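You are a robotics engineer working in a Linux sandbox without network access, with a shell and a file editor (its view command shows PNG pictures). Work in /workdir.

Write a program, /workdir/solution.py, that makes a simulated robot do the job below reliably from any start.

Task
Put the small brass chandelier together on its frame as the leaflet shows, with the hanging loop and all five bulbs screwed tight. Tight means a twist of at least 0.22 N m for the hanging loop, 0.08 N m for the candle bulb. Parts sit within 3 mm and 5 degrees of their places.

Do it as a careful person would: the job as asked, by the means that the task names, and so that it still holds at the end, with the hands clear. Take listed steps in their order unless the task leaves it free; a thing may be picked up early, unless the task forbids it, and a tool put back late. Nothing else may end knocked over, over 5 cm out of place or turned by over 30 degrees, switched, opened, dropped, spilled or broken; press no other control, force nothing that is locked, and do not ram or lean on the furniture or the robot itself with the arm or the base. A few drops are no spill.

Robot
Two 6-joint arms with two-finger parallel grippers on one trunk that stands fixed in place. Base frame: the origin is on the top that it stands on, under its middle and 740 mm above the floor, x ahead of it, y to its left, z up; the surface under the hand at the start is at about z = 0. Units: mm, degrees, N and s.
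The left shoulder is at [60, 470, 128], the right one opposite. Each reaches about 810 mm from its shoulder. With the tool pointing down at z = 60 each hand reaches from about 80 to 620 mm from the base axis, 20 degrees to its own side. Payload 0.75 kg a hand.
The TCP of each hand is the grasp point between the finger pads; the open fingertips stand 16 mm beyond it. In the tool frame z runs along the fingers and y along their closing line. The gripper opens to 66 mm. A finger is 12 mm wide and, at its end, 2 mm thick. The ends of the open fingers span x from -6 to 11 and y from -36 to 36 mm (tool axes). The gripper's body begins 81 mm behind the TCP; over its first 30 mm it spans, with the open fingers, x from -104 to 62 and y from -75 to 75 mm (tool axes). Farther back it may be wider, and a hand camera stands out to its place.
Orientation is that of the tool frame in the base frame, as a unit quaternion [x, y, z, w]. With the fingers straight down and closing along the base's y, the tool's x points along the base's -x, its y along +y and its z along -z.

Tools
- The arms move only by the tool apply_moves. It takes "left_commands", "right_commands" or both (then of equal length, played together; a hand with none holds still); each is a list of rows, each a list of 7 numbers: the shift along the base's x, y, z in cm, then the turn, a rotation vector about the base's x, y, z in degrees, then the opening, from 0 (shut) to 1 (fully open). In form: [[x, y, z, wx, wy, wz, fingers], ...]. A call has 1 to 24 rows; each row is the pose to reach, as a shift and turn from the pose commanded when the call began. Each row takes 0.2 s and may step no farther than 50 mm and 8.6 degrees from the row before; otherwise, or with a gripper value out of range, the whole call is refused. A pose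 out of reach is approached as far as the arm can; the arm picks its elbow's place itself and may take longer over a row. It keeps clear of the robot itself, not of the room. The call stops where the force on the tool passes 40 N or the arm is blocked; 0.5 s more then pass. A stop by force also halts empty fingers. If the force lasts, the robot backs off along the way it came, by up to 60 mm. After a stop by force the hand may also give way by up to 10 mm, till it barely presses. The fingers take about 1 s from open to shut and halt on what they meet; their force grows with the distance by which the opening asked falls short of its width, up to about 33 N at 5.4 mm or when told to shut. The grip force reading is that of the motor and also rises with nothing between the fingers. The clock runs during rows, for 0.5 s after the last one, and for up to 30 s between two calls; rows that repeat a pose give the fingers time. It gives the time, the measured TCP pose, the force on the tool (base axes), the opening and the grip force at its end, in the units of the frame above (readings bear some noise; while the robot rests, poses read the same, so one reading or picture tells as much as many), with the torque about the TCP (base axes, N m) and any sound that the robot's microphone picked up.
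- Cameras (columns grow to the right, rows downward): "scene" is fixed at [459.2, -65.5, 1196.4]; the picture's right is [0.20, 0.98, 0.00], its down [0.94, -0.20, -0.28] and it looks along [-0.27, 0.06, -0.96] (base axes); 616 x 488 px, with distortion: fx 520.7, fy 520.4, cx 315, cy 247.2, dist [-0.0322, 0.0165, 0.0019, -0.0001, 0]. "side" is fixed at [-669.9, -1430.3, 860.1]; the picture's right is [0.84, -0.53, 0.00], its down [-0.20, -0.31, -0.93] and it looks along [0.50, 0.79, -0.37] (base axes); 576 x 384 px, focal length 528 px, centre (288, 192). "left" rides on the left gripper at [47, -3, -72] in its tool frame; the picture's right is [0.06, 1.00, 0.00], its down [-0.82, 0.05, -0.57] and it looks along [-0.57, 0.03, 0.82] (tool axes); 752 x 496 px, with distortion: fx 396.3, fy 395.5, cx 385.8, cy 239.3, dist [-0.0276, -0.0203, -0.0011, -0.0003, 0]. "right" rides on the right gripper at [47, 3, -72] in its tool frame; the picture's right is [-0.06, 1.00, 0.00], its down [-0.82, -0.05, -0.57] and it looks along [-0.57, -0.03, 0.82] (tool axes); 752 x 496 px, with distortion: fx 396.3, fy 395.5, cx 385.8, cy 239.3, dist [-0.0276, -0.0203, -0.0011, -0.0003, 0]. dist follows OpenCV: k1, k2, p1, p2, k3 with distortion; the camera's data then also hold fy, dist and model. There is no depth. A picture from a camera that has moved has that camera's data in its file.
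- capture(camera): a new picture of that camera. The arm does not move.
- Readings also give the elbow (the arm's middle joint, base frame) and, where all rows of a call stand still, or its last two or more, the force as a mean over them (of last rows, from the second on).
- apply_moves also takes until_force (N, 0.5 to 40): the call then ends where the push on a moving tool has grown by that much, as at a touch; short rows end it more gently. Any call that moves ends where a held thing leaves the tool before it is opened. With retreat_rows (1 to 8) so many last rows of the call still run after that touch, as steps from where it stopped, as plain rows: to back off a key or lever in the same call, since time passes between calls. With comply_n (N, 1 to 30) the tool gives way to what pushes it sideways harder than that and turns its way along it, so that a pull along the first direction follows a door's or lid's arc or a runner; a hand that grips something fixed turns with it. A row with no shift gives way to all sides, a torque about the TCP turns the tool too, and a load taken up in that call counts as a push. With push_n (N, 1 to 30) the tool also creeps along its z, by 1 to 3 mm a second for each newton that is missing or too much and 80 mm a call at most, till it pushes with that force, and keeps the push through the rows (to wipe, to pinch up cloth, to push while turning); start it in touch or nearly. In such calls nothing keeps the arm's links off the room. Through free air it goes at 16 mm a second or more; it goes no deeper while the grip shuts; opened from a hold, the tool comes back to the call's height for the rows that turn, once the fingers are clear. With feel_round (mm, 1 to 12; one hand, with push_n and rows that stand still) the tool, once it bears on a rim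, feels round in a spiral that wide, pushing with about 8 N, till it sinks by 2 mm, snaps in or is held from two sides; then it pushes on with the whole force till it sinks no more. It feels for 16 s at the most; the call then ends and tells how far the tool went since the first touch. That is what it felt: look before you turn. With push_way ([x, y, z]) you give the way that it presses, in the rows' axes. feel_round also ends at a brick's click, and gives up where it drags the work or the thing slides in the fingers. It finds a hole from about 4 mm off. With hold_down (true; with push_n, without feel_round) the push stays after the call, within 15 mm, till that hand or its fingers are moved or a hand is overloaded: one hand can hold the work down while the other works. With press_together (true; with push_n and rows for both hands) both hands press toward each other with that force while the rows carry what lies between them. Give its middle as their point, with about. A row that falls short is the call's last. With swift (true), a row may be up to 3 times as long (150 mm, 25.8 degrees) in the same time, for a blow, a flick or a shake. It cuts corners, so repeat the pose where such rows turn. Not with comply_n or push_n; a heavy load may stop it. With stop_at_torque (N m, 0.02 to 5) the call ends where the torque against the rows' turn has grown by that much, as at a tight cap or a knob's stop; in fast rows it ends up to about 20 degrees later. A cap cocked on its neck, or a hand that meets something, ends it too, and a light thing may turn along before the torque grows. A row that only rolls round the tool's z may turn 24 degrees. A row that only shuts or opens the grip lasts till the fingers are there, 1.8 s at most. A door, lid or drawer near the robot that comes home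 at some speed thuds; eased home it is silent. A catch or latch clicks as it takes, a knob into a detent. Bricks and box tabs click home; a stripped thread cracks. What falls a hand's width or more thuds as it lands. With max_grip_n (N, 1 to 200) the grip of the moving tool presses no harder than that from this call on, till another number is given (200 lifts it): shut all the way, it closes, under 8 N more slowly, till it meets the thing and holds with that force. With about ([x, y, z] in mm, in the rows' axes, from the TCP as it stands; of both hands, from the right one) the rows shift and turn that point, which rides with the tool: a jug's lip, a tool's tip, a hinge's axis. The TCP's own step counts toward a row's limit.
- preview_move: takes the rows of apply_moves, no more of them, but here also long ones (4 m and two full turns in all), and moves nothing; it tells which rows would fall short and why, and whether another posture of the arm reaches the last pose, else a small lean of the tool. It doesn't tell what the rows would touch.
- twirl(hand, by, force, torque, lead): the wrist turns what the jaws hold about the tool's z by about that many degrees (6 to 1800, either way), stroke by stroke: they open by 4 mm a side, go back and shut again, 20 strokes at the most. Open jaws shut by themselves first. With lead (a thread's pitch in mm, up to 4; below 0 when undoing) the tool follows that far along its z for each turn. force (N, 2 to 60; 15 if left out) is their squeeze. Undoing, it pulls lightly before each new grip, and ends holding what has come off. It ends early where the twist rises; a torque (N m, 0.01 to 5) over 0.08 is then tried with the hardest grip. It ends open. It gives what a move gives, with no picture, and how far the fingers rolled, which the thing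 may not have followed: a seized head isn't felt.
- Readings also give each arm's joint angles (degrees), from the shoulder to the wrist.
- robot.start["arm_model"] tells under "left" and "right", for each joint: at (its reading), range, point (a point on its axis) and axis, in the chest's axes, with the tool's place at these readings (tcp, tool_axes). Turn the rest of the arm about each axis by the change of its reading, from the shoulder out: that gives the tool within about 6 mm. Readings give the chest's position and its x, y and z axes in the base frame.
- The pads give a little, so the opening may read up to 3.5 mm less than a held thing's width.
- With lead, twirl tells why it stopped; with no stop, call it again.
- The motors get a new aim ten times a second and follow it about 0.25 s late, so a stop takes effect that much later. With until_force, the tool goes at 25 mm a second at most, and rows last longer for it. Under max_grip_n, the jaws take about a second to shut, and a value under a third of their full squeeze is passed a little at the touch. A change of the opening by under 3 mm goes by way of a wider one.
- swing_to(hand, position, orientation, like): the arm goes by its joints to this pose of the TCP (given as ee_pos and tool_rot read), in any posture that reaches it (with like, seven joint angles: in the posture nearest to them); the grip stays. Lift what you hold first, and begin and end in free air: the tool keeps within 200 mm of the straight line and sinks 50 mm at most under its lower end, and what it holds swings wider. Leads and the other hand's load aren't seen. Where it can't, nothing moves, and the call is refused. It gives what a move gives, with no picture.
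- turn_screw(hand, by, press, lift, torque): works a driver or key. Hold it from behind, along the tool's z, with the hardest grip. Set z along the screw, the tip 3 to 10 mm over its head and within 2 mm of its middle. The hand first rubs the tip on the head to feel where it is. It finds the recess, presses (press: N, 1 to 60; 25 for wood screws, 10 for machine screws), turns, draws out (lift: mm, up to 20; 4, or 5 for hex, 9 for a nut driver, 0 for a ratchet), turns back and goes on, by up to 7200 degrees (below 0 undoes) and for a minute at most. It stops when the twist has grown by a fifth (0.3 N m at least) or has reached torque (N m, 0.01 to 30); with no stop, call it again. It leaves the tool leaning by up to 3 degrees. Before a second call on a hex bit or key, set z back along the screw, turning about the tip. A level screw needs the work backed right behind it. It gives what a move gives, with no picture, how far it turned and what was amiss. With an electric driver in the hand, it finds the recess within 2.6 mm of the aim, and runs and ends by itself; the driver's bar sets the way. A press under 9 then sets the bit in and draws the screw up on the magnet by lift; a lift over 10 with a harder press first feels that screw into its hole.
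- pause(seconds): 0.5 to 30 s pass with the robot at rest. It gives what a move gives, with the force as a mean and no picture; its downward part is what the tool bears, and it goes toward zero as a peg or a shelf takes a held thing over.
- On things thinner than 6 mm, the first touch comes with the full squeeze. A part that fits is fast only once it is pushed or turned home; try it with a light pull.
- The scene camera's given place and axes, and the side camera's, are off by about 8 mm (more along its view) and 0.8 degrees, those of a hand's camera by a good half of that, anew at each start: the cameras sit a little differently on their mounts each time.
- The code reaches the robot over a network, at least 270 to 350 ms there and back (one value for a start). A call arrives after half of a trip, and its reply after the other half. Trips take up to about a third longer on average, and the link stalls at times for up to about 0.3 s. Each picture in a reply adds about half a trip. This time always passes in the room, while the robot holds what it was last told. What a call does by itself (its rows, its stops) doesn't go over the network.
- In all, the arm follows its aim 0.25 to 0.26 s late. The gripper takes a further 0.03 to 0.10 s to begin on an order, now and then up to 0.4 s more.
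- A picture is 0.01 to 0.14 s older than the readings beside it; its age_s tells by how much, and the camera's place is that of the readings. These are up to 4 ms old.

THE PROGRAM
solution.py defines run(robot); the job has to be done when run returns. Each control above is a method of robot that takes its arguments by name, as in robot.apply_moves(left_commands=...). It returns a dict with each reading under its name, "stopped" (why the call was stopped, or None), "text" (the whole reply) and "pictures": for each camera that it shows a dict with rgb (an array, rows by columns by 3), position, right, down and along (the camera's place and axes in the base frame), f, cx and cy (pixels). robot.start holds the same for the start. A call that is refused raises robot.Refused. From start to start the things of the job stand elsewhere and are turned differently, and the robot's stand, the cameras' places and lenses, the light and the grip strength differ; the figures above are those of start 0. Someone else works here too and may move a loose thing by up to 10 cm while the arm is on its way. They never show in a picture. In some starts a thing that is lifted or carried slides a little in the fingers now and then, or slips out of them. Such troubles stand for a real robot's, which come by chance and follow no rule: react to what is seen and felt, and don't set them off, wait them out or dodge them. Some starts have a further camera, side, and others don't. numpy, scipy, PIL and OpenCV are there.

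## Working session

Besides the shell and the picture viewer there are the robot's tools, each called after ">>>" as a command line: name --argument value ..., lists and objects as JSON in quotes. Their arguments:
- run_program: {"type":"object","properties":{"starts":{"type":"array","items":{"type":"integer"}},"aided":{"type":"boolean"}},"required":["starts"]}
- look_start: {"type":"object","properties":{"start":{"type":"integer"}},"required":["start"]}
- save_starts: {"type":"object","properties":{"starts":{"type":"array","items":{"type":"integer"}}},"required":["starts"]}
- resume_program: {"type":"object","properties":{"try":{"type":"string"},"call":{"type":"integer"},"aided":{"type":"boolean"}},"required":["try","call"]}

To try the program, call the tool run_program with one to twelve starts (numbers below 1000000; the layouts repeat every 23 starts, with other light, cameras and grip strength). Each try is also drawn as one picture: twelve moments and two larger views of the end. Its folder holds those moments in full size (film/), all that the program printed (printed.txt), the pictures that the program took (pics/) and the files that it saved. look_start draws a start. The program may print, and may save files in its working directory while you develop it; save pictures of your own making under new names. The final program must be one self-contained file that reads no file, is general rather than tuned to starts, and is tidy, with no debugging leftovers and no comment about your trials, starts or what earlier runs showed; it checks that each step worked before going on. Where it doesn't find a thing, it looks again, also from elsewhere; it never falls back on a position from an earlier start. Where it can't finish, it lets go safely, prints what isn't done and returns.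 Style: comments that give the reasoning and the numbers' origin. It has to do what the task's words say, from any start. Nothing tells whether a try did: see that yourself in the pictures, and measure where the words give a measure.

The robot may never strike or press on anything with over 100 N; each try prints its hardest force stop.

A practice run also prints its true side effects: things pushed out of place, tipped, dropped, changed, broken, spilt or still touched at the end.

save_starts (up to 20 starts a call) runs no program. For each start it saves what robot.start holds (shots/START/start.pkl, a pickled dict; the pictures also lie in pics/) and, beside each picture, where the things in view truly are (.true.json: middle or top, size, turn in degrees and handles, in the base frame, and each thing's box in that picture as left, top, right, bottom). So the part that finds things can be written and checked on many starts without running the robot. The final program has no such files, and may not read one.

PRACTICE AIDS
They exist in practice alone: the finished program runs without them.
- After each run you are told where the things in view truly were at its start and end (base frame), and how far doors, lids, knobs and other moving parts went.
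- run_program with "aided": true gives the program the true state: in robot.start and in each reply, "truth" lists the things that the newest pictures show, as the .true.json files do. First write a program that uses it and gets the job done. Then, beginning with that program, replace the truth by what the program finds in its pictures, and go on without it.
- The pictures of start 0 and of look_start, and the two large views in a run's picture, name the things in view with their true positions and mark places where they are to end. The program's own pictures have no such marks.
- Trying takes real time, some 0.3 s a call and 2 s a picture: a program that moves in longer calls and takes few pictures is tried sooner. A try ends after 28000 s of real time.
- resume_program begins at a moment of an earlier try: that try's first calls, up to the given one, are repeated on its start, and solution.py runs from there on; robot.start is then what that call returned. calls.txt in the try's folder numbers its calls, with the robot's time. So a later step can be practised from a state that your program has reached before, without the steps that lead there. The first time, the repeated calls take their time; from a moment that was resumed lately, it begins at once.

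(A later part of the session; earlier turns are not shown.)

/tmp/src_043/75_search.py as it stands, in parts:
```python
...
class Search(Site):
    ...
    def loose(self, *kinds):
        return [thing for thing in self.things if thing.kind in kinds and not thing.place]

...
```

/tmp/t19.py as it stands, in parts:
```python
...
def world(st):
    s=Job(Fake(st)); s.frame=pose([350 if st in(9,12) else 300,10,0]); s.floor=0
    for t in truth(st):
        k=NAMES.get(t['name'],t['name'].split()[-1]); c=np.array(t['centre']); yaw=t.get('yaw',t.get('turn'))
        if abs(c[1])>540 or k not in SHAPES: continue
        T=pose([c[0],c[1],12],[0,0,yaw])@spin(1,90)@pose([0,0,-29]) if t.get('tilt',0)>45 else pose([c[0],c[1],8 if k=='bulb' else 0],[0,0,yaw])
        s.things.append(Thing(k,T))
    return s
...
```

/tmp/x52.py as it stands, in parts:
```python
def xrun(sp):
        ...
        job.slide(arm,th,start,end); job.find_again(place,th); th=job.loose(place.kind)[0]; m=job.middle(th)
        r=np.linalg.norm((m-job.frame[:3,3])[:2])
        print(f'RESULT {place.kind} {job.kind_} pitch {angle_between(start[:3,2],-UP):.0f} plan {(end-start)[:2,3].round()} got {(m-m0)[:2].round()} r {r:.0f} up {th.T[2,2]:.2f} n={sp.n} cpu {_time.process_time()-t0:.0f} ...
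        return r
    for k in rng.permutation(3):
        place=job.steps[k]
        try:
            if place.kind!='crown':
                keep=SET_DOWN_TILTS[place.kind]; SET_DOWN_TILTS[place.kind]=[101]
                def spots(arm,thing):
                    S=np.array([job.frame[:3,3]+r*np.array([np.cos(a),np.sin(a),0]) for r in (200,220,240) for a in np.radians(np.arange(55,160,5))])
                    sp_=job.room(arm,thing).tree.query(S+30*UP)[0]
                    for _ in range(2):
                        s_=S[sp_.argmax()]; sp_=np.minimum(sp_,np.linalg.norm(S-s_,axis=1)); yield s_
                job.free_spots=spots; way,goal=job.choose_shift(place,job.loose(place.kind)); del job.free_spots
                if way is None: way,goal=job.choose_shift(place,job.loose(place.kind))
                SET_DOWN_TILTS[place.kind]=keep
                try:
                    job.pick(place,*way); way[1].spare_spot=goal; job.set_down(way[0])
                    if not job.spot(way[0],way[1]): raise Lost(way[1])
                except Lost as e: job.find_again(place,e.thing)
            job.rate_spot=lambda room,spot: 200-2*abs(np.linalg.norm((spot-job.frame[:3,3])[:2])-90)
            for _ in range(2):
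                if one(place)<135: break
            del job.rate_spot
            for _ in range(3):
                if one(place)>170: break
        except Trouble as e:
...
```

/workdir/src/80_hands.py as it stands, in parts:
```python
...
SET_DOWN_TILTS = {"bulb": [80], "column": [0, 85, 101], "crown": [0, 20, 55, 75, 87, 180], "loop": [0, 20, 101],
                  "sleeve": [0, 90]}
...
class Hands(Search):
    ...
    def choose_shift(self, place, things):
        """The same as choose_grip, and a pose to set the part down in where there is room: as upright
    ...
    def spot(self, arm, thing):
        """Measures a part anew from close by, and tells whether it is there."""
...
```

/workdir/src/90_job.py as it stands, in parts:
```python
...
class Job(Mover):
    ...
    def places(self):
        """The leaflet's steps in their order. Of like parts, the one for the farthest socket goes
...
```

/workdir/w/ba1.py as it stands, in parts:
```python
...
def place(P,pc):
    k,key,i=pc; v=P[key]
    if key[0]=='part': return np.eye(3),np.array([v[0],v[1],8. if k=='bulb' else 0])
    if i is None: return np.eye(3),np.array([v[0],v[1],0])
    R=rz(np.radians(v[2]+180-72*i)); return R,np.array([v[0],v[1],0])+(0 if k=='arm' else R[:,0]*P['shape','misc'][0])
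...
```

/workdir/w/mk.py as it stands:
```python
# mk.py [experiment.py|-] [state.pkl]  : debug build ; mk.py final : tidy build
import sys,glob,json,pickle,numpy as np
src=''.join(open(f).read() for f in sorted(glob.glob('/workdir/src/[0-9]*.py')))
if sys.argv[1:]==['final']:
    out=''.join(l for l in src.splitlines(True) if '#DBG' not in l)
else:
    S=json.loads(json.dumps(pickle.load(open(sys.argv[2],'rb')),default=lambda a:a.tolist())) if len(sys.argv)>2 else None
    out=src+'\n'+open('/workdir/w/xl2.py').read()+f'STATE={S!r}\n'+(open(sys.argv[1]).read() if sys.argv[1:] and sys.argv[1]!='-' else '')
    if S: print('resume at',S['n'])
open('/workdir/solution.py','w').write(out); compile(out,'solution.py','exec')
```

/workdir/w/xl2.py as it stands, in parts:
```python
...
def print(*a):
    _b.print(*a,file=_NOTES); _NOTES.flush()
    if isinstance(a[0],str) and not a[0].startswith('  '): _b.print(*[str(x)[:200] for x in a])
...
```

>>> run_program --starts '[0,9,3]' --aided true

```text
start 0: the program crashed; ended at 151 s after 58 calls; force stops 0; side effects: none; picture: runs/044_start0/film.png
truly, at the start (base frame, mm): brass column middle [379.0, 128.0, 41.0], turned -98.0 degrees; brass crown middle [371.0, 381.0, 12.0], turned -87.0 degrees; candle sleeve middle [223.0, 453.0, 29.0], turned -75.0 degrees; candle sleeve middle [67.0, 191.0, 29.0], turned -119.0 degrees; candle sleeve middle [190.0, 303.0, 29.0], turned -53.0 degrees; candle sleeve middle [135.0, 310.0, 29.0], turned -106.0 degrees; candle sleeve middle [297.0, 242.0, 29.0], turned -117.0 degrees; hanging loop middle [313.0, 314.0, 27.0], turned -109.0 degrees; candle bulb middle [291.0, -203.0, 52.0], turned -110.0 degrees; candle bulb middle [269.0, -265.0, 52.0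], turned -110.0 degrees; candle bulb middle [247.0, -328.0, 52.0], turned -110.0 degrees; candle bulb middle [342.0, -256.0, 52.0], turned -110.0 degrees; candle bulb middle [320.0, -319.0, 52.0], turned -110.0 degrees; bulb holder middle [300.0, -276.0, 11.0], turned -110.0 degrees; leaflet middle [547.0, -286.0, 133.0], turned -90.0 degrees
truly, at the end (base frame, mm): brass column middle [379.0, 128.0, 41.0], turned -98.0 degrees; brass crown middle [371.0, 381.0, 12.0], turned -87.0 degrees; candle sleeve middle [223.0, 453.0, 29.0], turned -75.0 degrees; candle sleeve middle [67.0, 191.0, 29.0], turned -119.0 degrees; candle sleeve middle [190.0, 303.0, 29.0], turned -53.0 degrees; candle sleeve middle [135.0, 310.0, 29.0], turned -106.0 degrees; candle sleeve middle [297.0, 242.0, 29.0], turned -117.0 degrees; hanging loop middle [313.0, 314.0, 27.0], turned -109.0 degrees; candle bulb middle [291.0, -203.0, 52.0], turned -110.0 degrees; candle bulb middle [269.0, -265.0, 52.0], turned -110.0 degrees; candle bulb middle [247.0, -328.0, 52.0], turned -110.0 degrees; candle bulb middle [342.0, -256.0, 52.0], turned -110.0 degrees; candle bulb middle [320.0, -319.0, 52.0], turned -110.0 degrees; bulb holder middle [300.0, -276.0, 11.0], turned -110.0 degrees; leaflet middle [547.0, -286.0, 133.0], turned -90.0 degrees; tall side middle [270.0, 724.0, 51.0], turned 0.0 degrees
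cpu 43 calls 58
Traceback (most recent call last):
  File "solution.py", line 2103, in run
    try: (globals().get('xrun') or _run)(Spy(robot))
         ~~~~~~~~~~~~~~~~~~~~~~~~~~~~~~~^^^^^^^^^^^^
  File "solution.py", line 2167, in xrun
    job.pick(place,*way); way[1].spare_spot=goal; job.set_down(way[0])
    ~~~~~~~~^^^^^^^^^^^^
TypeError: Value after * must be an iterable, not NoneType

start 9: the program crashed; ended at 144 s after 58 calls; force stops 0; side effects: none; picture: runs/044_start9/film.png
truly, at the start (base frame, mm): brass column middle [260.0, 141.0, 41.0], turned -56.0 degrees; brass crown middle [473.0, 241.0, 12.0], turned -74.0 degrees; candle sleeve middle [213.0, 428.0, 29.0], turned -86.0 degrees; candle sleeve middle [132.0, 328.0, 29.0], turned -95.0 degrees; candle sleeve middle [167.0, 205.0, 29.0], turned -111.0 degrees; candle sleeve middle [215.0, 321.0, 29.0], turned -102.0 degrees; candle sleeve middle [207.0, 269.0, 29.0], turned -107.0 degrees; hanging loop middle [266.0, 457.0, 27.0], turned -84.0 degrees; candle bulb middle [313.0, -173.0, 52.0], turned -121.0 degrees; candle bulb middle [279.0, -229.0, 52.0], turned -121.0 degrees; candle bulb middle [245.0, -285.0, 52.0], turned -121.0 degrees; candle bulb middle [352.0, -235.0, 52.0], turned -121.0 degrees; candle bulb middle [318.0, -291.0, 52.0], turned -121.0 degrees; bulb holder middle [307.0, -246.0, 11.0], turned -121.0 degrees; leaflet middle [563.0, -288.0, 133.0], turned -89.0 degrees
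truly, at the end (base frame, mm): brass column middle [260.0, 141.0, 41.0], turned -56.0 degrees; brass crown middle [473.0, 241.0, 12.0], turned -74.0 degrees; candle sleeve middle [213.0, 428.0, 29.0], turned -86.0 degrees; candle sleeve middle [132.0, 328.0, 29.0], turned -95.0 degrees; candle sleeve middle [167.0, 205.0, 29.0], turned -111.0 degrees; candle sleeve middle [215.0, 321.0, 29.0], turned -102.0 degrees; candle sleeve middle [207.0, 269.0, 29.0], turned -107.0 degrees; hanging loop middle [266.0, 457.0, 27.0], turned -84.0 degrees; candle bulb middle [313.0, -173.0, 52.0], turned -121.0 degrees; candle bulb middle [279.0, -229.0, 52.0], turned -121.0 degrees; candle bulb middle [245.0, -285.0, 52.0], turned -121.0 degrees; candle bulb middle [352.0, -235.0, 52.0], turned -121.0 degrees; candle bulb middle [318.0, -291.0, 52.0], turned -121.0 degrees; bulb holder middle [307.0, -246.0, 11.0], turned -121.0 degrees; leaflet middle [563.0, -288.0, 133.0], turned -89.0 degrees; tall side middle [320.0, 724.0, 51.0], turned 0.0 degrees
cpu 44 calls 58
Traceback (most recent call last):
  File "solution.py", line 2103, in run
    try: (globals().get('xrun') or _run)(Spy(robot))
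         ~~~~~~~~~~~~~~~~~~~~~~~~~~~~~~~^^^^^^^^^^^^
  File "solution.py", line 2167, in xrun
    job.pick(place,*way); way[1].spare_spot=goal; job.set_down(way[0])
    ~~~~~~~~^^^^^^^^^^^^
TypeError: Value after * must be an iterable, not NoneType

start 3: the program crashed; ended at 372 s after 141 calls; force stops 0; side effects: none; picture: runs/044_start3/film.png
truly, at the start (base frame, mm): brass column middle [322.0, 169.0, 41.0], turned -76.0 degrees; brass crown middle [413.0, 252.0, 12.0], turned -84.0 degrees; candle sleeve middle [248.0, 440.0, 29.0], turned -61.0 degrees; candle sleeve middle [106.0, 275.0, 29.0], turned -83.0 degrees; candle sleeve middle [87.0, 135.0, 29.0], turned -128.0 degrees; candle sleeve middle [316.0, 333.0, 29.0], turned -99.0 degrees; candle sleeve middle [228.0, 238.0, 29.0], turned -60.0 degrees; hanging loop middle [305.0, 461.0, 27.0], turned -60.0 degrees; candle bulb middle [306.0, -157.0, 52.0], turned -100.0 degrees; candle bulb middle [295.0, -222.0, 52.0], turned -100.0 degrees; candle bulb middle [283.0, -287.0, 52.0], turned -100.0 degrees; candle bulb middle [365.0, -201.0, 52.0], turned -100.0 degrees; candle bulb middle [354.0, -266.0, 52.0], turned -100.0 degrees; bulb holder middle [327.0, -228.0, 11.0], turned -100.0 degrees; leaflet middle [541.0, -288.0, 133.0], turned -87.0 degrees
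truly, at the end (base frame, mm): brass column middle [316.0, 239.0, 20.0], turned 86.0 degrees; brass crown middle [413.0, 252.0, 12.0], turned -84.0 degrees; candle sleeve middle [248.0, 440.0, 29.0], turned -61.0 degrees; candle sleeve middle [106.0, 275.0, 29.0], turned -83.0 degrees; candle sleeve middle [87.0, 135.0, 29.0], turned -128.0 degrees; candle sleeve middle [316.0, 333.0, 29.0], turned -99.0 degrees; candle sleeve middle [228.0, 238.0, 29.0], turned -60.0 degrees; hanging loop middle [305.0, 461.0, 27.0], turned -60.0 degrees; candle bulb middle [306.0, -157.0, 52.0], turned -100.0 degrees; candle bulb middle [295.0, -222.0, 52.0], turned -100.0 degrees; candle bulb middle [283.0, -287.0, 52.0], turned -100.0 degrees; candle bulb middle [365.0, -201.0, 52.0], turned -100.0 degrees; candle bulb middle [354.0, -266.0, 52.0], turned -100.0 degrees; bulb holder middle [327.0, -228.0, 11.0], turned -100.0 degrees; leaflet middle [541.0, -288.0, 133.0], turned -87.0 degrees; tall side middle [270.0, 724.0, 51.0], turned 0.0 degrees
RESULT column p pitch 20 plan [  33. -124.] got [ -1. -87.] r 114 up -0.18 n=118 cpu 16
RESULT column p pitch 20 plan [  0. 128.] got [ -0. 116.] r 230 up -0.18 n=141 cpu 6
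cpu 79 calls 141
Traceback (most recent call last):
  File "solution.py", line 2103, in run
    try: (globals().get('xrun') or _run)(Spy(robot))
         ~~~~~~~~~~~~~~~~~~~~~~~~~~~~~~~^^^^^^^^^^^^
  File "solution.py", line 2167, in xrun
    job.pick(place,*way); way[1].spare_spot=goal; job.set_down(way[0])
    ~~~~~~~~^^^^^^^^^^^^
TypeError: Value after * must be an iterable, not NoneType
```

```bash
cd /workdir; sed -n 17,70p runs/044_start3/notes.txt | cut -c1-200; python3 - <<'E'
s=open('/tmp/x52.py').read()
s=s.replace("SET_DOWN_TILTS[place.kind]=[101]","SET_DOWN_TILTS[place.kind]=[101] if k==0 else [55,65,75]").replace("if not job.spot(way[0],way[1]): raise","if k==2 or not job.spot(way[0],way[1]): raise")
open('/tmp/x52.py','w').write(s)
E
python3 w/mk.py /tmp/x52.py; cat > /tmp/t63.py <<'E'
import sys; sys.path.insert(0,'/tmp')
from t19 import *
for st in (0,9,3):
    s=world(st); s.steps=s.places(); SET_DOWN_TILTS['loop']=[55,65,75]; SET_DOWN_TILTS['column']=[101]
    for k in (0,2): print(st,s.choose_shift(s.steps[k],s.loose(s.steps[k].kind))[0] is None)
E
python3 /tmp/t63.py
```

```text
57 holder [ 330.4 -225.5   -0.3] 813 0.85 
57 SHIFT left [322.  171.7  -0.4] up 1.0 pitch 60.0 to [290.6 183.3  27.9] [ 0.7  0.7 -0.2] 109.4 
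60  spot [ 0.3  1.4 -0.8 -0.   0.3 -0. ] 142 0.8 [k0] est-truth [ 0.5  4.1 -1.3] tilt 0
62  spot [ 0.3  0.3  0.3  0.6 -0.5 -0. ] 242 0.75 [k1] est-truth [ 0.4  3.9 -1. ] tilt 0
64  shut 43.7 [ 0.4  1.3 -2.  -0.8  0.4  0.3] 
66  held [ 1.9 -0.6  0.5  0.   0. ] 200 0.78 est tilt 1.0 [k2] est-truth [ 0.3  3.7 -1.2] tilt 1
72  set down [ 0.2  0.2 -0.5 -0.   0.2  0.2] [0.8 0.9 4.1] 43.8 
76  spot [-2.4  2.1 -1.6  0.1 -0.1 -0.9] 158 0.91 [k3] est-truth [-0.   3.3 -1.4] tilt 100
76 SLIDE p left [317.  213.3  18.6] from [306.  254.1  13.8] to [339.2 130.4  13.8] z [-0.2 -0.3 -0.9] score 205.78 
82  down [-0.4  1.8 -0.4  0.1  0.1  0. ] [-0.1 -0.9  1.7] 
84  slid [-0.   1.2  0.2 -0.1 -0.3  0. ] [-2.2  2.4  0.1] 
118   busy [300. 140.  25.] 0.52 
118   busy [340. 100.  25.] 0.49 
118   busy [300. 100.  25.] 0.3 
118   busy [340. 140.  25.] 0.21 
118 found column [316.1 125.9  18.2] up -0.18 score 0.45 638 0.83 
RESULT column p pitch 20 plan [  33. -124.] got [ -1. -87.] r 114 up -0.18 n=118 cpu 16
118 SLIDE p left [316.1 125.9  18.2] from [316.1  82.   13.5] to [316.1 210.   13.5] z [-0.2 -0.3 -0.9] score 186.34 
124  down [ 1.   0.5  0.7 -0.1 -0.1  0. ] [ 0.  -0.3  0.5] 
126  slid [ 1.  -4.8  2.1 -0.4 -0.3  0. ] [ 2.9 -3.1  2.4] 
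141   busy [290. 250.  25.] 0.49 
141   busy [350. 230.  25.] 0.39 
141   busy [390. 250.  25.] 0.26 
141   busy [330. 270.  25.] 0.22 
141 found column [315.9 242.1  18.3] up -0.18 score 0.53 448 0.92 
RESULT column p pitch 20 plan [  0. 128.] got [ -0. 116.] r 230 up -0.18 n=141 cpu 6
cpu 79 calls 141
   SHIFT left [379. 128.   0.] up 1.0 pitch 60.0 to [190.1  120.02  27.85] [-0.98  0.   -0.19] 103.18
0 False
   SHIFT left [313. 314.   0.] up 1.0 pitch -15.0 to [200.82 204.44   9.95] [-0.79  0.21  0.57] 139.52
0 False
   SHIFT left [260. 141.   0.] up 1.0 pitch -40.0 to [430.39 458.73  27.87] [-0.25 -0.95 -0.19] 107.79
9 False
   SHIFT left [266. 457.   0.] up 1.0 pitch -5.0 to [ 75.25 134.78   9.95] [-0.58  0.58  0.57] 139.54
9 False
   SHIFT left [322. 169.   0.] up 1.0 pitch 60.0 to [100.1  210.02  27.85] [-0.98  0.   -0.19] 109.92
3 False
   SHIFT left [305. 461.   0.] up 1.0 pitch 10.0 to [430.77 401.31   9.98] [-0.41  0.71  0.57] 139.48
3 False
```

>>> run_program --starts '[0,9,3]' --aided true

```text
start 0: the program ran to its end; ended at 970 s after 348 calls; force stops 0; side effects: none; picture: runs/045_start0/film.png
truly, at the start (base frame, mm): brass column middle [379.0, 128.0, 41.0], turned -98.0 degrees; brass crown middle [371.0, 381.0, 12.0], turned -87.0 degrees; candle sleeve middle [223.0, 453.0, 29.0], turned -75.0 degrees; candle sleeve middle [67.0, 191.0, 29.0], turned -119.0 degrees; candle sleeve middle [190.0, 303.0, 29.0], turned -53.0 degrees; candle sleeve middle [135.0, 310.0, 29.0], turned -106.0 degrees; candle sleeve middle [297.0, 242.0, 29.0], turned -117.0 degrees; hanging loop middle [313.0, 314.0, 27.0], turned -109.0 degrees; candle bulb middle [291.0, -203.0, 52.0], turned -110.0 degrees; candle bulb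 middle [269.0, -265.0, 52.0], turned -110.0 degrees; candle bulb middle [247.0, -328.0, 52.0], turned -110.0 degrees; candle bulb middle [342.0, -256.0, 52.0], turned -110.0 degrees; candle bulb middle [320.0, -319.0, 52.0], turned -110.0 degrees; bulb holder middle [300.0, -276.0, 11.0], turned -110.0 degrees; leaflet middle [547.0, -286.0, 133.0], turned -90.0 degrees
truly, at the end (base frame, mm): brass column middle [425.0, 216.0, 20.0], turned -57.0 degrees; brass crown middle [361.0, 222.0, 18.0], turned -74.0 degrees; candle sleeve middle [223.0, 453.0, 29.0], turned -75.0 degrees; candle sleeve middle [67.0, 191.0, 29.0], turned -119.0 degrees; candle sleeve middle [190.0, 303.0, 29.0], turned -53.0 degrees; candle sleeve middle [135.0, 310.0, 29.0], turned -106.0 degrees; candle sleeve middle [297.0, 242.0, 29.0], turned -117.0 degrees; hanging loop middle [167.0, 214.0, 8.0], turned -98.0 degrees; candle bulb middle [291.0, -203.0, 52.0], turned -110.0 degrees; candle bulb middle [269.0, -265.0, 52.0], turned -110.0 degrees; candle bulb middle [247.0, -328.0, 52.0], turned -110.0 degrees; candle bulb middle [342.0, -256.0, 52.0], turned -110.0 degrees; candle bulb middle [320.0, -319.0, 52.0], turned -110.0 degrees; bulb holder middle [300.0, -276.0, 11.0], turned -110.0 degrees; leaflet middle [547.0, -286.0, 133.0], turned -90.0 degrees; tall side middle [270.0, 724.0, 51.0], turned 0.0 degrees
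RESULT loop p pitch 10 plan [124. -33.] got [106.  -2.] r 125 up -0.21 n=138 cpu 22
RESULT loop h pitch 20 plan [-64. 111.] got [-60. 102.] r 243 up -0.22 n=159 cpu 8
RESULT column h pitch 40 plan [ -64. -111.] got [ -59. -100.] r 124 up -0.17 n=220 cpu 22
RESULT column h pitch 50 plan [ 64. 111.] got [64. 98.] r 241 up -0.18 n=247 cpu 8
RESULT crown h pitch 30 plan [ -33. -124.] got [ -30. -121.] r 253 up 1.00 n=271 cpu 7
RESULT crown h pitch 40 plan [   0. -128.] got [   5. -131.] r 127 up 1.00 n=299 cpu 13
RESULT crown h pitch 20 plan [ 0. 83.] got [-3. 31.] r 156 up 1.00 n=324 cpu 9
RESULT crown h pitch 0 plan [ 33. 124.] got [19. 61.] r 220 up 0.60 n=348 cpu 4
cpu 221 calls 348

start 9: the program ran to its end; ended at 1637 s after 586 calls; force stops 1, the hardest at 53 N; side effects: none; picture: runs/045_start9/film.png
truly, at the start (base frame, mm): brass column middle [260.0, 141.0, 41.0], turned -56.0 degrees; brass crown middle [473.0, 241.0, 12.0], turned -74.0 degrees; candle sleeve middle [213.0, 428.0, 29.0], turned -86.0 degrees; candle sleeve middle [132.0, 328.0, 29.0], turned -95.0 degrees; candle sleeve middle [167.0, 205.0, 29.0], turned -111.0 degrees; candle sleeve middle [215.0, 321.0, 29.0], turned -102.0 degrees; candle sleeve middle [207.0, 269.0, 29.0], turned -107.0 degrees; hanging loop middle [266.0, 457.0, 27.0], turned -84.0 degrees; candle bulb middle [313.0, -173.0, 52.0], turned -121.0 degrees; candle bulb middle [279.0, -229.0, 52.0], turned -121.0 degrees; candle bulb middle [245.0, -285.0, 52.0], turned -121.0 degrees; candle bulb middle [352.0, -235.0, 52.0], turned -121.0 degrees; candle bulb middle [318.0, -291.0, 52.0], turned -121.0 degrees; bulb holder middle [307.0, -246.0, 11.0], turned -121.0 degrees; leaflet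 middle [563.0, -288.0, 133.0], turned -89.0 degrees
truly, at the end (base frame, mm): brass column middle [485.0, 104.0, 20.0], turned -105.0 degrees; brass crown middle [356.0, 93.0, 18.0], turned -58.0 degrees; candle sleeve middle [213.0, 428.0, 29.0], turned -86.0 degrees; candle sleeve middle [132.0, 328.0, 29.0], turned -95.0 degrees; candle sleeve middle [167.0, 205.0, 29.0], turned -111.0 degrees; candle sleeve middle [215.0, 321.0, 29.0], turned -102.0 degrees; candle sleeve middle [207.0, 269.0, 29.0], turned -107.0 degrees; hanging loop middle [167.0, 122.0, 8.0], turned -121.0 degrees; candle bulb middle [313.0, -173.0, 52.0], turned -121.0 degrees; candle bulb middle [279.0, -229.0, 52.0], turned -121.0 degrees; candle bulb middle [245.0, -285.0, 52.0], turned -121.0 degrees; candle bulb middle [352.0, -235.0, 52.0], turned -121.0 degrees; candle bulb middle [318.0, -291.0, 52.0], turned -121.0 degrees; bulb holder middle [307.0, -246.0, 11.0], turned -121.0 degrees; leaflet middle [563.0, -288.0, 133.0], turned -89.0 degrees; tall side middle [320.0, 724.0, 51.0], turned 0.0 degrees
RESULT loop h pitch 20 plan [124. -33.] got [-0.  0.] r 226 up -0.21 n=139 cpu 14
RESULT loop h pitch 40 plan [111. -64.] got [108. -68.] r 101 up -0.22 n=182 cpu 25
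RESULT loop h pitch 40 plan [-91.  91.] got [-0.  0.] r 101 up -0.22 n=228 cpu 31
RESULT loop h pitch 40 plan [-91.  91.] got [-86.  84.] r 214 up -0.22 n=253 cpu 11
RESULT crown h pitch 50 plan [ -64. -111.] got [ -57. -107.] r 141 up 1.00 n=279 cpu 11
RESULT crown h pitch 40 plan [-29. -50.] got [-28. -50.] r 84 up 1.00 n=320 cpu 23
RESULT crown h pitch 40 plan [ 33. 124.] got [ 0. -4.] r 80 up 1.00 n=348 cpu 9
RESULT crown h pitch 50 plan [ 33. 124.] got [ 2. 11.] r 91 up 0.61 n=373 cpu 10
RESULT crown p pitch 50 plan [-37.  10.] got [-33.   1.] r 83 up 0.61 n=417 cpu 29
RESULT column h pitch 50 plan [   0. -128.] got [-14. -75.] r 167 up -0.18 n=485 cpu 31
RESULT column h pitch 10 plan [ 15. -56.] got [ 28. -44.] r 144 up -0.18 n=509 cpu 19
RESULT column h pitch 20 plan [-64. 111.] got [10. -4.] r 148 up -0.18 n=535 cpu 11
RESULT column h pitch 40 plan [124.  33.] got [ 9. -2.] r 152 up -0.18 n=561 cpu 14
RESULT column h pitch 50 plan [128.   0.] got [23. -9.] r 165 up -0.18 n=586 cpu 14
cpu 409 calls 586

start 3: the program ran to its end; ended at 978 s after 354 calls; force stops 0; side effects: none; picture: runs/045_start3/film.png
truly, at the start (base frame, mm): brass column middle [322.0, 169.0, 41.0], turned -76.0 degrees; brass crown middle [413.0, 252.0, 12.0], turned -84.0 degrees; candle sleeve middle [248.0, 440.0, 29.0], turned -61.0 degrees; candle sleeve middle [106.0, 275.0, 29.0], turned -83.0 degrees; candle sleeve middle [87.0, 135.0, 29.0], turned -128.0 degrees; candle sleeve middle [316.0, 333.0, 29.0], turned -99.0 degrees; candle sleeve middle [228.0, 238.0, 29.0], turned -60.0 degrees; hanging loop middle [305.0, 461.0, 27.0], turned -60.0 degrees; candle bulb middle [306.0, -157.0, 52.0], turned -100.0 degrees; candle bulb middle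 [295.0, -222.0, 52.0], turned -100.0 degrees; candle bulb middle [283.0, -287.0, 52.0], turned -100.0 degrees; candle bulb middle [365.0, -201.0, 52.0], turned -100.0 degrees; candle bulb middle [354.0, -266.0, 52.0], turned -100.0 degrees; bulb holder middle [327.0, -228.0, 11.0], turned -100.0 degrees; leaflet middle [541.0, -288.0, 133.0], turned -87.0 degrees
truly, at the end (base frame, mm): brass column middle [311.0, 241.0, 20.0], turned 92.0 degrees; brass crown middle [379.0, 182.0, 18.0], turned -91.0 degrees; candle sleeve middle [248.0, 440.0, 29.0], turned -61.0 degrees; candle sleeve middle [106.0, 275.0, 29.0], turned -83.0 degrees; candle sleeve middle [87.0, 135.0, 29.0], turned -128.0 degrees; candle sleeve middle [316.0, 333.0, 29.0], turned -99.0 degrees; candle sleeve middle [228.0, 238.0, 29.0], turned -60.0 degrees; hanging loop middle [489.0, 187.0, 8.0], turned -122.0 degrees; candle bulb middle [306.0, -157.0, 52.0], turned -100.0 degrees; candle bulb middle [295.0, -222.0, 52.0], turned -100.0 degrees; candle bulb middle [283.0, -287.0, 52.0], turned -100.0 degrees; candle bulb middle [365.0, -201.0, 52.0], turned -100.0 degrees; candle bulb middle [354.0, -266.0, 52.0], turned -100.0 degrees; bulb holder middle [327.0, -228.0, 11.0], turned -100.0 degrees; leaflet middle [541.0, -288.0, 133.0], turned -87.0 degrees; tall side middle [270.0, 724.0, 51.0], turned 0.0 degrees
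RESULT column p pitch 20 plan [  33. -124.] got [ -1. -87.] r 114 up -0.18 n=123 cpu 16
RESULT column p pitch 20 plan [  0. 128.] got [ -3. 117.] r 231 up -0.18 n=144 cpu 4
RESULT loop h pitch 20 plan [-91. -91.] got [-76. -79.] r 101 up -0.21 n=223 cpu 28
RESULT loop h pitch 40 plan [42. 72.] got [37. 58.] r 169 up -0.22 n=246 cpu 10
RESULT loop h pitch 10 plan [124.  33.] got [113.  27.] r 259 up -0.21 n=267 cpu 6
RESULT crown h pitch 40 plan [ -64. -111.] got [ -58. -103.] r 149 up 1.00 n=294 cpu 10
RESULT crown h pitch 50 plan [-59. -59.] got [-53. -54.] r 86 up 1.00 n=333 cpu 23
RESULT crown h pitch 50 plan [91. 91.] got [77. 87.] r 189 up 0.60 n=354 cpu 10
cpu 229 calls 354
```

```bash
cd /workdir; for s in 9 0 3; do echo == $s; grep -E "SLIDE| down|slid|RESULT|STOP|TEXT|  not|found (loop|crown|column)" runs/045_start$s/notes.txt | tail -n +4 | cut -c1-175; done
```

```text
== 9
77  set down [ 1.  -2.1 -0.3 -0.4 -0.3  0.3] [0.9 2.  6.8] 34.1 
104 found loop [147.9 106.3   7.4] up -0.22 score 0.6 649 0.87 
104 SLIDE h left [147.9 106.3   7.4] from [141.2 109.6   3.8] to [264.9  76.4   3.8] z [ 0.3 -0.2 -0.9] score 198.23 
110  down [0.3 0.9 1.2 0.1 0.1 0.1] [-3.5  4.5 12.3] 
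  STOP 111 stopped in row 5 (left hand): the force on the tool changed by as much as was asked; the commanded pose now lies on the row's line, as far along as the tool got
112  slid [-122.3   31.2    2.3   -0.3   -0.5    0.3] [-0.1  0.4  1.2] 
139 found loop [147.6 106.4   7.1] up -0.21 score 0.59 653 0.87 
RESULT loop h pitch 20 plan [124. -33.] got [-0.  0.] r 226 up -0.21 n=139 cpu 14
139 SLIDE h left [147.6 106.4   7.1] from [140.9 109.6   3.6] to [251.8  45.6   3.6] z [ 0.5 -0.5 -0.8] score 199.3 
147  down [-1.6 -1.5  4.4 -0.6 -0.3 -0.4] [-2.6  6.9 10.8] 
149  slid [-3.3 -3.1  3.6 -0.4 -0.  -0.6] [-1.8  3.7  3.8] 
182 found loop [256.   38.8   7.1] up -0.22 score 0.61 916 0.83 
RESULT loop h pitch 40 plan [111. -64.] got [108. -68.] r 101 up -0.22 n=182 cpu 25
182 SLIDE h left [256.   38.8   7.1] from [249.1  41.7   3.5] to [158.6 132.2   3.5] z [ 0.5 -0.5 -0.8] score 202.83 
  STOP 191 stopped in row 6 (left hand): the force on the tool passed its limit at 53 N (the readings are from after the stop); the commanded pose is now the measured one
192  down [-7.7  4.2 12.4  0.1 -0.  -0.3] [-0.5  0.6 -0.1] 
  STOP 193 stopped in row 5 (left hand): the force on the tool changed by as much as was asked; the commanded pose now lies on the row's line, as far along as the tool got
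194  slid [ 82.9 -87.5  11.9  -1.4  -0.3  -0. ] [ 0.4  0.1 -0.3] 
228 found loop [255.8  38.9   7.3] up -0.22 score 0.6 746 0.82 
RESULT loop h pitch 40 plan [-91.  91.] got [-0.  0.] r 101 up -0.22 n=228 cpu 31
228 SLIDE h left [255.8  38.9   7.3] from [249.   41.7   3.7] to [158.5 132.3   3.7] z [ 0.5 -0.5 -0.8] score 203.0 
236  down [-1.4 -0.8  3.6 -0.5  0.  -0.1] [-0.9  2.5  2.3] 
238  slid [ 0.1 -1.5  5.  -1.1 -0.1 -0.1] [ 1.2 -3.3  0.5] 
253 found loop [169.4 123.    7.1] up -0.22 score 0.57 390 0.88 
RESULT loop h pitch 40 plan [-91.  91.] got [-86.  84.] r 214 up -0.22 n=253 cpu 11
253 SLIDE h left [473.9 245.2  11.6] from [473.9 245.2  23.4] to [409.9 134.3  23.4] z [-0.2 -0.7 -0.6] score 147.07 
258  down [ 2.7 -0.9  4.  -0.7 -0.4  0.6] [0.4 2.3 7.5] 
260  slid [ 7.4  1.5  4.4 -0.7 -0.3  1.2] [4.2 0.  4.5] 
279 found crown [416.9 138.4  11.5] up 1.0 score 0.74 377 0.97 
RESULT crown h pitch 50 plan [ -64. -111.] got [ -57. -107.] r 141 up 1.00 n=279 cpu 11
279 SLIDE h left [416.9 138.4  11.5] from [416.9 138.4  23.3] to [387.9  88.2  23.3] z [-0.2 -0.6 -0.8] score 249.32 
287  down [ 3.6  0.5  6.4 -0.4 -1.1  0.2] [-1.2  1.1  5. ] 
288  slid [ 4.2  2.   6.5 -0.3 -0.7  0.5] [-2.4  1.6  2.7] 
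320 found crown [389.3  88.1  11.4] up 1.0 score 0.76 471 0.95 
RESULT crown h pitch 40 plan [-29. -50.] got [-28. -50.] r 84 up 1.00 n=320 cpu 23
320 SLIDE h left [389.3  88.1  11.4] from [389.3  88.1  23.2] to [422.4 211.7  23.2] z [-0.2 -0.6 -0.8] score 222.68 
329  down [-0.2  0.7  6.3 -0.1 -0.1  0.1] [-1.4  2.9  4.1] 
331  slid [-3.3 -0.5  1.6  0.2  0.7 -0. ] [ 2.4 -1.8 -1.4] 
348 found crown [389.4  84.   11.6] up 1.0 score 0.61 208 0.79 
RESULT crown h pitch 40 plan [ 33. 124.] got [ 0. -4.] r 80 up 1.00 n=348 cpu 9
348 SLIDE h left [389.4  84.   11.6] from [389.4  84.   23.5] to [422.6 207.6  23.5] z [-0.1 -0.8 -0.6] score 216.87 
356  down [ 2.5  0.3  6.1 -0.4 -0.7  0. ] [-1.4  1.5  3.2] 
358  slid [ 0.2  1.5  1.7 -0.2 -0.   0.1] [ 3.1  0.  -2.9] 
373 found crown [391.   95.3  17.2] up 0.61 score 0.53 198 0.96 
RESULT crown h pitch 50 plan [ 33. 124.] got [ 2. 11.] r 91 up 0.61 n=373 cpu 10
373 SLIDE p left [391.   95.3  17.2] from [427.3  85.5  14.2] to [390.6  95.4  14.2] z [-0.1 -0.8 -0.6] score 74.29 
382  down [ 2.   0.1  6.8 -0.4 -0.8 -0.2] [-2.9  2.1  2. ] 
383  slid [ 0.7  0.1  2.3 -0.3 -0.4 -0.1] [ 3.7 -1.4 -2.3] 
417 found crown [358.1  95.9  17. ] up 0.61 score 0.61 533 0.93 
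RESULT crown p pitch 50 plan [-37.  10.] got [-33.   1.] r 83 up 0.61 n=417 cpu 29
437  set down [ 0.8  0.3 -0.3 -0.1  0.3  0. ] [-3.7  1.9  4.6] 44.7 
441 SLIDE h left [432.9 240.9  18.7] from [449.6 268.3  22.6] to [449.6 140.3  22.6] z [-0.2 -0.7 -0.6] score 162.68 
449  down [-0.1 -1.6  5.  -0.5 -0.2 -0.1] [0.1 0.  4. ] 
451  slid [ 1.2  2.1  4.9 -0.3 -0.6  0. ] [-2.1  1.8  0.4] 
485 found column [418.9 166.   18.6] up -0.18 score 0.61 795 0.91 
RESULT column h pitch 50 plan [   0. -128.] got [-14. -75.] r 167 up -0.18 n=485 cpu 31
485 SLIDE h left [418.9 166.   18.6] from [397.3 188.7  38.1] to [412.3 132.7  38.1] z [ 0.1 -0.2 -1. ] score 169.05 
489  down [-0.1 -0.5  3.4 -0.2 -0.2  0. ] [-2.2  3.   9. ] 
490  slid [ 0.8 -2.4  3.7 -0.4 -0.3  0.1] [-3.2  3.5  3.7] 
509 found column [446.5 122.3  18.5] up -0.18 score 0.41 503 0.91 
RESULT column h pitch 10 plan [ 15. -56.] got [ 28. -44.] r 144 up -0.18 n=509 cpu 19
509 SLIDE h left [446.5 122.3  18.5] from [421.  140.6  38. ] to [357.  251.4  38. ] z [-0.  -0.3 -0.9] score 222.95 
518  down [1.2 1.2 2.  0.2 0.2 0.4] [ 1.9 -0.2  1.2] 
520  slid [ 0.1  0.6 -1.5  0.2  0.2 -0. ] [ 3.8 -1.2 -0.5] 
535 found column [456.1 118.4  19. ] up -0.18 score 0.42 204 0.92 
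RESULT column h pitch 20 plan [-64. 111.] got [10. -4.] r 148 up -0.18 n=535 cpu 11
535 SLIDE h left [456.1 118.4  19. ] from [426.4 128.4  38.4] to [550.  161.5  38.4] z [-0.  -0.6 -0.8] score 205.81 
544  down [ 2.5 -0.5  7.4 -0.9 -1.   0.1] [ 0.2 -0.2  2.1] 
546  slid [ 0.4  0.7  4.7 -0.5 -0.5  0. ] [-4.4  1.9  0.3] 
561 found column [464.9 116.4  18.4] up -0.18 score 0.36 306 0.89 
RESULT column h pitch 40 plan [124.  33.] got [ 9. -2.] r 152 up -0.18 n=561 cpu 14
561 SLIDE h left [464.9 116.4  18.4] from [435.6 127.6  37.9] to [563.6 127.6  37.9] z [ 0.1 -0.8 -0.6] score 194.89 
569  down [ 0.1  0.7  7.3 -0.7 -0.2 -0.4] [-6.9  7.5  7.7] 
571  slid [-0.3 -1.5  4.5 -0.1 -0.2 -0.4] [-3.6  1.6  0.9] 
586 found column [487.8 107.5  17.7] up -0.18 score 0.39 282 0.92 
RESULT column h pitch 50 plan [128.   0.] got [23. -9.] r 165 up -0.18 n=586 cpu 14
== 0
  STOP 73 stopped in row 8 (left hand): the force on the tool changed by as much as was asked; the commanded pose now lies on the row's line, as far along as the tool got
74  set down [ 0.8  0.6  0.3 -0.1 -0.2  0.1] [ 0.4 -0.4  1.4] 34.7 
95 found loop [123.8 115.3   7.7] up -0.21 score 0.57 411 0.93 
95 SLIDE p left [123.8 115.3   7.7] from [ 87.9 124.9   5.6] to [211.6  91.8   5.6] z [ 0.1 -0.2 -1. ] score 200.6 
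102  down [ 0.  -1.   0.1 -0.2 -0.   0.2] [ 0.  -0.4  1.3] 
104  slid [ 0.4 -1.1  0.4 -0.2  0.1  0.4] [-1.2  2.4  0.2] 
138 found loop [229.4 113.5   7.7] up -0.21 score 0.59 761 0.8 
RESULT loop p pitch 10 plan [124. -33.] got [106.  -2.] r 125 up -0.21 n=138 cpu 22
138 SLIDE h left [229.4 113.5   7.7] from [222.  112.6   4.1] to [158.  223.5   4.1] z [ 0.3  0.  -0.9] score 218.34 
142  down [ 0.6 -0.4  0.8 -0.3  0.1  0.2] [-1.7  0.2  7.1] 
144  slid [ 2.2 -2.   2.1 -0.7 -0.1  0.2] [ 0.6 -3.8  2. ] 
159 found loop [169.2 215.4   7.7] up -0.22 score 0.54 403 0.83 
RESULT loop h pitch 20 plan [-64. 111.] got [-60. 102.] r 243 up -0.22 n=159 cpu 8
175  set down [ 0.4  0.8 -1.3 -0.1  0.1  0.3] [-1.   0.9  1.1] 42.8 
179 SLIDE h left [422.8 219.8  18. ] from [438.6 247.7  21.5] to [374.6 136.8  21.5] z [-0.2 -0.6 -0.8] score 190.49 
184  down [ 2.2 -5.3  8.7 -1.  -0.9  0. ] [-0.6  0.  11.8] 
186  slid [ 9.3  2.8  8.8 -1.  -1.1  1.4] [3.9 1.5 7.8] 
220 found column [363.4 119.8  18.4] up -0.17 score 0.51 680 0.88 
RESULT column h pitch 40 plan [ -64. -111.] got [ -59. -100.] r 124 up -0.17 n=220 cpu 22
220 SLIDE h left [363.4 119.8  18.4] from [346.4  93.5  37.8] to [410.4 204.4  37.8] z [-0.2 -0.7 -0.6] score 235.98 
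229  down [-3.4 -4.   8.2 -0.8 -0.1 -0. ] [-3.2  1.   8.5] 
231  slid [-0.8 -8.3  9.  -1.3 -1.1 -0.5] [-3.6 -1.9  6.7] 
247 found column [427.1 217.5  18.2] up -0.18 score 0.49 411 0.84 
RESULT column h pitch 50 plan [ 64. 111.] got [64. 98.] r 241 up -0.18 n=247 cpu 8
247 SLIDE h left [372.2 382.5  11.7] from [372.2 382.5  23.5] to [339.1 258.9  23.5] z [-0.1 -0.5 -0.9] score -84.4 
254  down [ 0.1 -0.1  2.7 -0.5  0.2  0.2] [-1.4  2.4  8.2] 
256  slid [ 1.7  1.3  3.1 -0.3 -0.1  0.4] [-0.4  2.1  4.7] 
271 found crown [342.4 261.6  11.5] up 1.0 score 0.73 333 0.91 
RESULT crown h pitch 30 plan [ -33. -124.] got [ -30. -121.] r 253 up 1.00 n=271 cpu 7
271 SLIDE h left [342.4 261.6  11.5] from [342.4 261.6  23.3] to [342.4 133.6  23.3] z [-0.2 -0.6 -0.8] score 159.42 
278  down [ 2.1  1.3  4.6 -0.8 -0.1  0.6] [-1.1  3.5 12.4] 
280  slid [ 4.6  1.5  4.8 -0.8 -0.2  0.8] [-2.1  4.1  5.6] 
299 found crown [347.1 130.9  11.6] up 1.0 score 0.74 368 0.91 
RESULT crown h pitch 40 plan [   0. -128.] got [   5. -131.] r 127 up 1.00 n=299 cpu 13
299 SLIDE h left [347.1 130.9  11.6] from [347.1 130.9  23.4] to [347.1 213.9  23.4] z [-0.  -0.3 -0.9] score 188.12 
308  down [ 0.5  0.9  4.1  0.1 -0.2  0.2] [-1.9  3.1  8.8] 
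309  slid [-0.9  0.6 -1.5  0.3 -0.1 -0.2] [ 4.  -2.  -0.5] 
324 found crown [344.4 162.2  11.6] up 1.0 score 0.72 302 0.96 
RESULT crown h pitch 20 plan [ 0. 83.] got [-3. 31.] r 156 up 1.00 n=324 cpu 9
324 SLIDE h left [344.4 162.2  11.6] from [344.4 162.2  23.4] to [377.5 285.9  23.4] z [ 0.  0. -1.] score 211.83 
331  down [ 0.1 -0.6  3.5 -0.5 -0.4 -0.1] [-1.7  0.   7.2] 
333  slid [-0.9  0.5 -0.  -0.2 -0.1 -0.2] [ 2.2 -2.1 -1.5] 
348 found crown [363.1 223.4  16.6] up 0.6 score 0.53 332 0.81 
RESULT crown h pitch 0 plan [ 33. 124.] got [19. 61.] r 220 up 0.60 n=348 cpu 4
== 3
77  set down [-1.5 -0.5 -1.4 -0.4  0.2 -0.1] [-1.   0.7  5.3] 44.1 
81 SLIDE p left [314.1 212.9  18.7] from [303.2 253.7  14. ] to [336.3 130.1  14. ] z [-0.2 -0.3 -0.9] score 208.92 
87  down [ 0.7  0.2 -0.4 -0.2 -0.1 -0. ] [ 0.2 -0.3  1.8] 
89  slid [ 1.6  1.1  0.1  0.1 -0.5  0.2] [-2.1  3.2  0.9] 
123 found column [313.1 125.5  18.3] up -0.18 score 0.59 565 0.9 
RESULT column p pitch 20 plan [  33. -124.] got [ -1. -87.] r 114 up -0.18 n=123 cpu 16
123 SLIDE p left [313.1 125.5  18.3] from [313.1  84.1  13.6] to [313.1 212.1  13.6] z [-0.2 -0.3 -0.9] score 187.65 
127  down [ 0.7 -0.6 -2.3 -0.1  0.   0. ] [-0.3  1.   1.8] 
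129  slid [-0.8 -5.1  0.4 -0.4 -0.2  0. ] [ 2.3 -3.3  1.7] 
144 found column [310.5 243.   18.1] up -0.18 score 0.39 388 0.87 
RESULT column p pitch 20 plan [  0. 128.] got [ -3. 117.] r 231 up -0.18 n=144 cpu 4
159  set down [-0.3  1.  -1.3 -0.4 -0.1  0.1] [-2.9  3.2  8.3] 34.4 
178 found loop [414.8 184.4   7.2] up -0.22 score 0.59 504 0.84 
178 SLIDE h left [414.8 184.4   7.2] from [414.6 191.9   3.6] to [324.1 101.4   3.6] z [-0.2 -0.3 -0.9] score 232.61 
187  down [-0.5  0.3  3.  -0.3 -0.5 -0.3] [-0.5 -0.4  1.2] 
189  slid [ 0.7  0.1  1.4 -0.1 -0.5  0.1] [ 2.1 -2.5 -1.2] 
223 found loop [338.8 105.3   7.1] up -0.21 score 0.62 751 0.77 
RESULT loop h pitch 20 plan [-91. -91.] got [-76. -79.] r 101 up -0.21 n=223 cpu 28
223 SLIDE h left [338.8 105.3   7.1] from [331.4 105.    3.5] to [372.9 176.9   3.5] z [-0.2 -0.6 -0.8] score 167.96 
230  down [ 2.5 -0.2  7.2 -0.8 -0.5  0.1] [-3.7  4.5  7.9] 
231  slid [-2.3 -5.9  5.6 -0.7 -0.3 -0.3] [-2.3 -0.7  4.2] 
246 found loop [376.  163.5   7.2] up -0.22 score 0.56 430 0.75 
RESULT loop h pitch 40 plan [42. 72.] got [37. 58.] r 169 up -0.22 n=246 cpu 10
246 SLIDE h left [376.  163.5   7.2] from [368.6 163.5   3.5] to [492.2 196.6   3.5] z [ 0.1 -0.2 -1. ] score 199.33 
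252  down [ 0.6  0.1  0.3  0.3  0.  -0. ] [-0.5  1.3  5. ] 
254  slid [-1.8 -3.   1.8  0.  -0.1 -0.4] [-4.8  2.9  2.1] 
267 found loop [489.2 190.6   7.3] up -0.21 score 0.55 313 0.81 
RESULT loop h pitch 10 plan [124.  33.] got [113.  27.] r 259 up -0.21 n=267 cpu 6
267 SLIDE h left [412.3 255.   11.7] from [412.3 255.   23.5] to [348.3 144.2  23.5] z [-0.5 -0.5 -0.8] score 135.28 
275  down [ 1.   1.4  5.6 -0.2 -0.7  0.1] [1.5 1.  7.8] 
277  slid [ 2.8  1.7  4.4 -0.  -0.6  0.6] [2.2 0.2 2.1] 
294 found crown [354.  151.9  11.4] up 1.0 score 0.71 335 0.93 
RESULT crown h pitch 40 plan [ -64. -111.] got [ -58. -103.] r 149 up 1.00 n=294 cpu 10
294 SLIDE h left [354.  151.9  11.4] from [354.  151.9  23.2] to [295.3  93.2  23.2] z [-0.5 -0.6 -0.6] score 236.81 
298  down [ 2.8  0.5  4.6 -1.  -0.1  0.7] [ 2.1  3.1 11.3] 
299  slid [ 7.7  1.7  4.8 -0.8 -0.6  1.2] [4.3 1.2 5.8] 
333 found crown [301.   97.9  11.5] up 1.0 score 0.78 580 0.93 
RESULT crown h pitch 50 plan [-59. -59.] got [-53. -54.] r 86 up 1.00 n=333 cpu 23
333 SLIDE h left [301.   97.9  11.5] from [301.   97.9  23.3] to [391.5 188.4  23.3] z [-0.5 -0.6 -0.6] score 184.54 
337  down [ 2.5 -1.3  4.7 -0.7  0.   0.4] [2.6 2.4 7.4] 
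339  slid [-1.2 -4.1  2.1 -0.5  0.1 -0.3] [-3.4  0.9  1.3] 
354 found crown [378.3 184.6  17.1] up 0.6 score 0.49 288 0.91 
RESULT crown h pitch 50 plan [91. 91.] got [77. 87.] r 189 up 0.60 n=354 cpu 10
```

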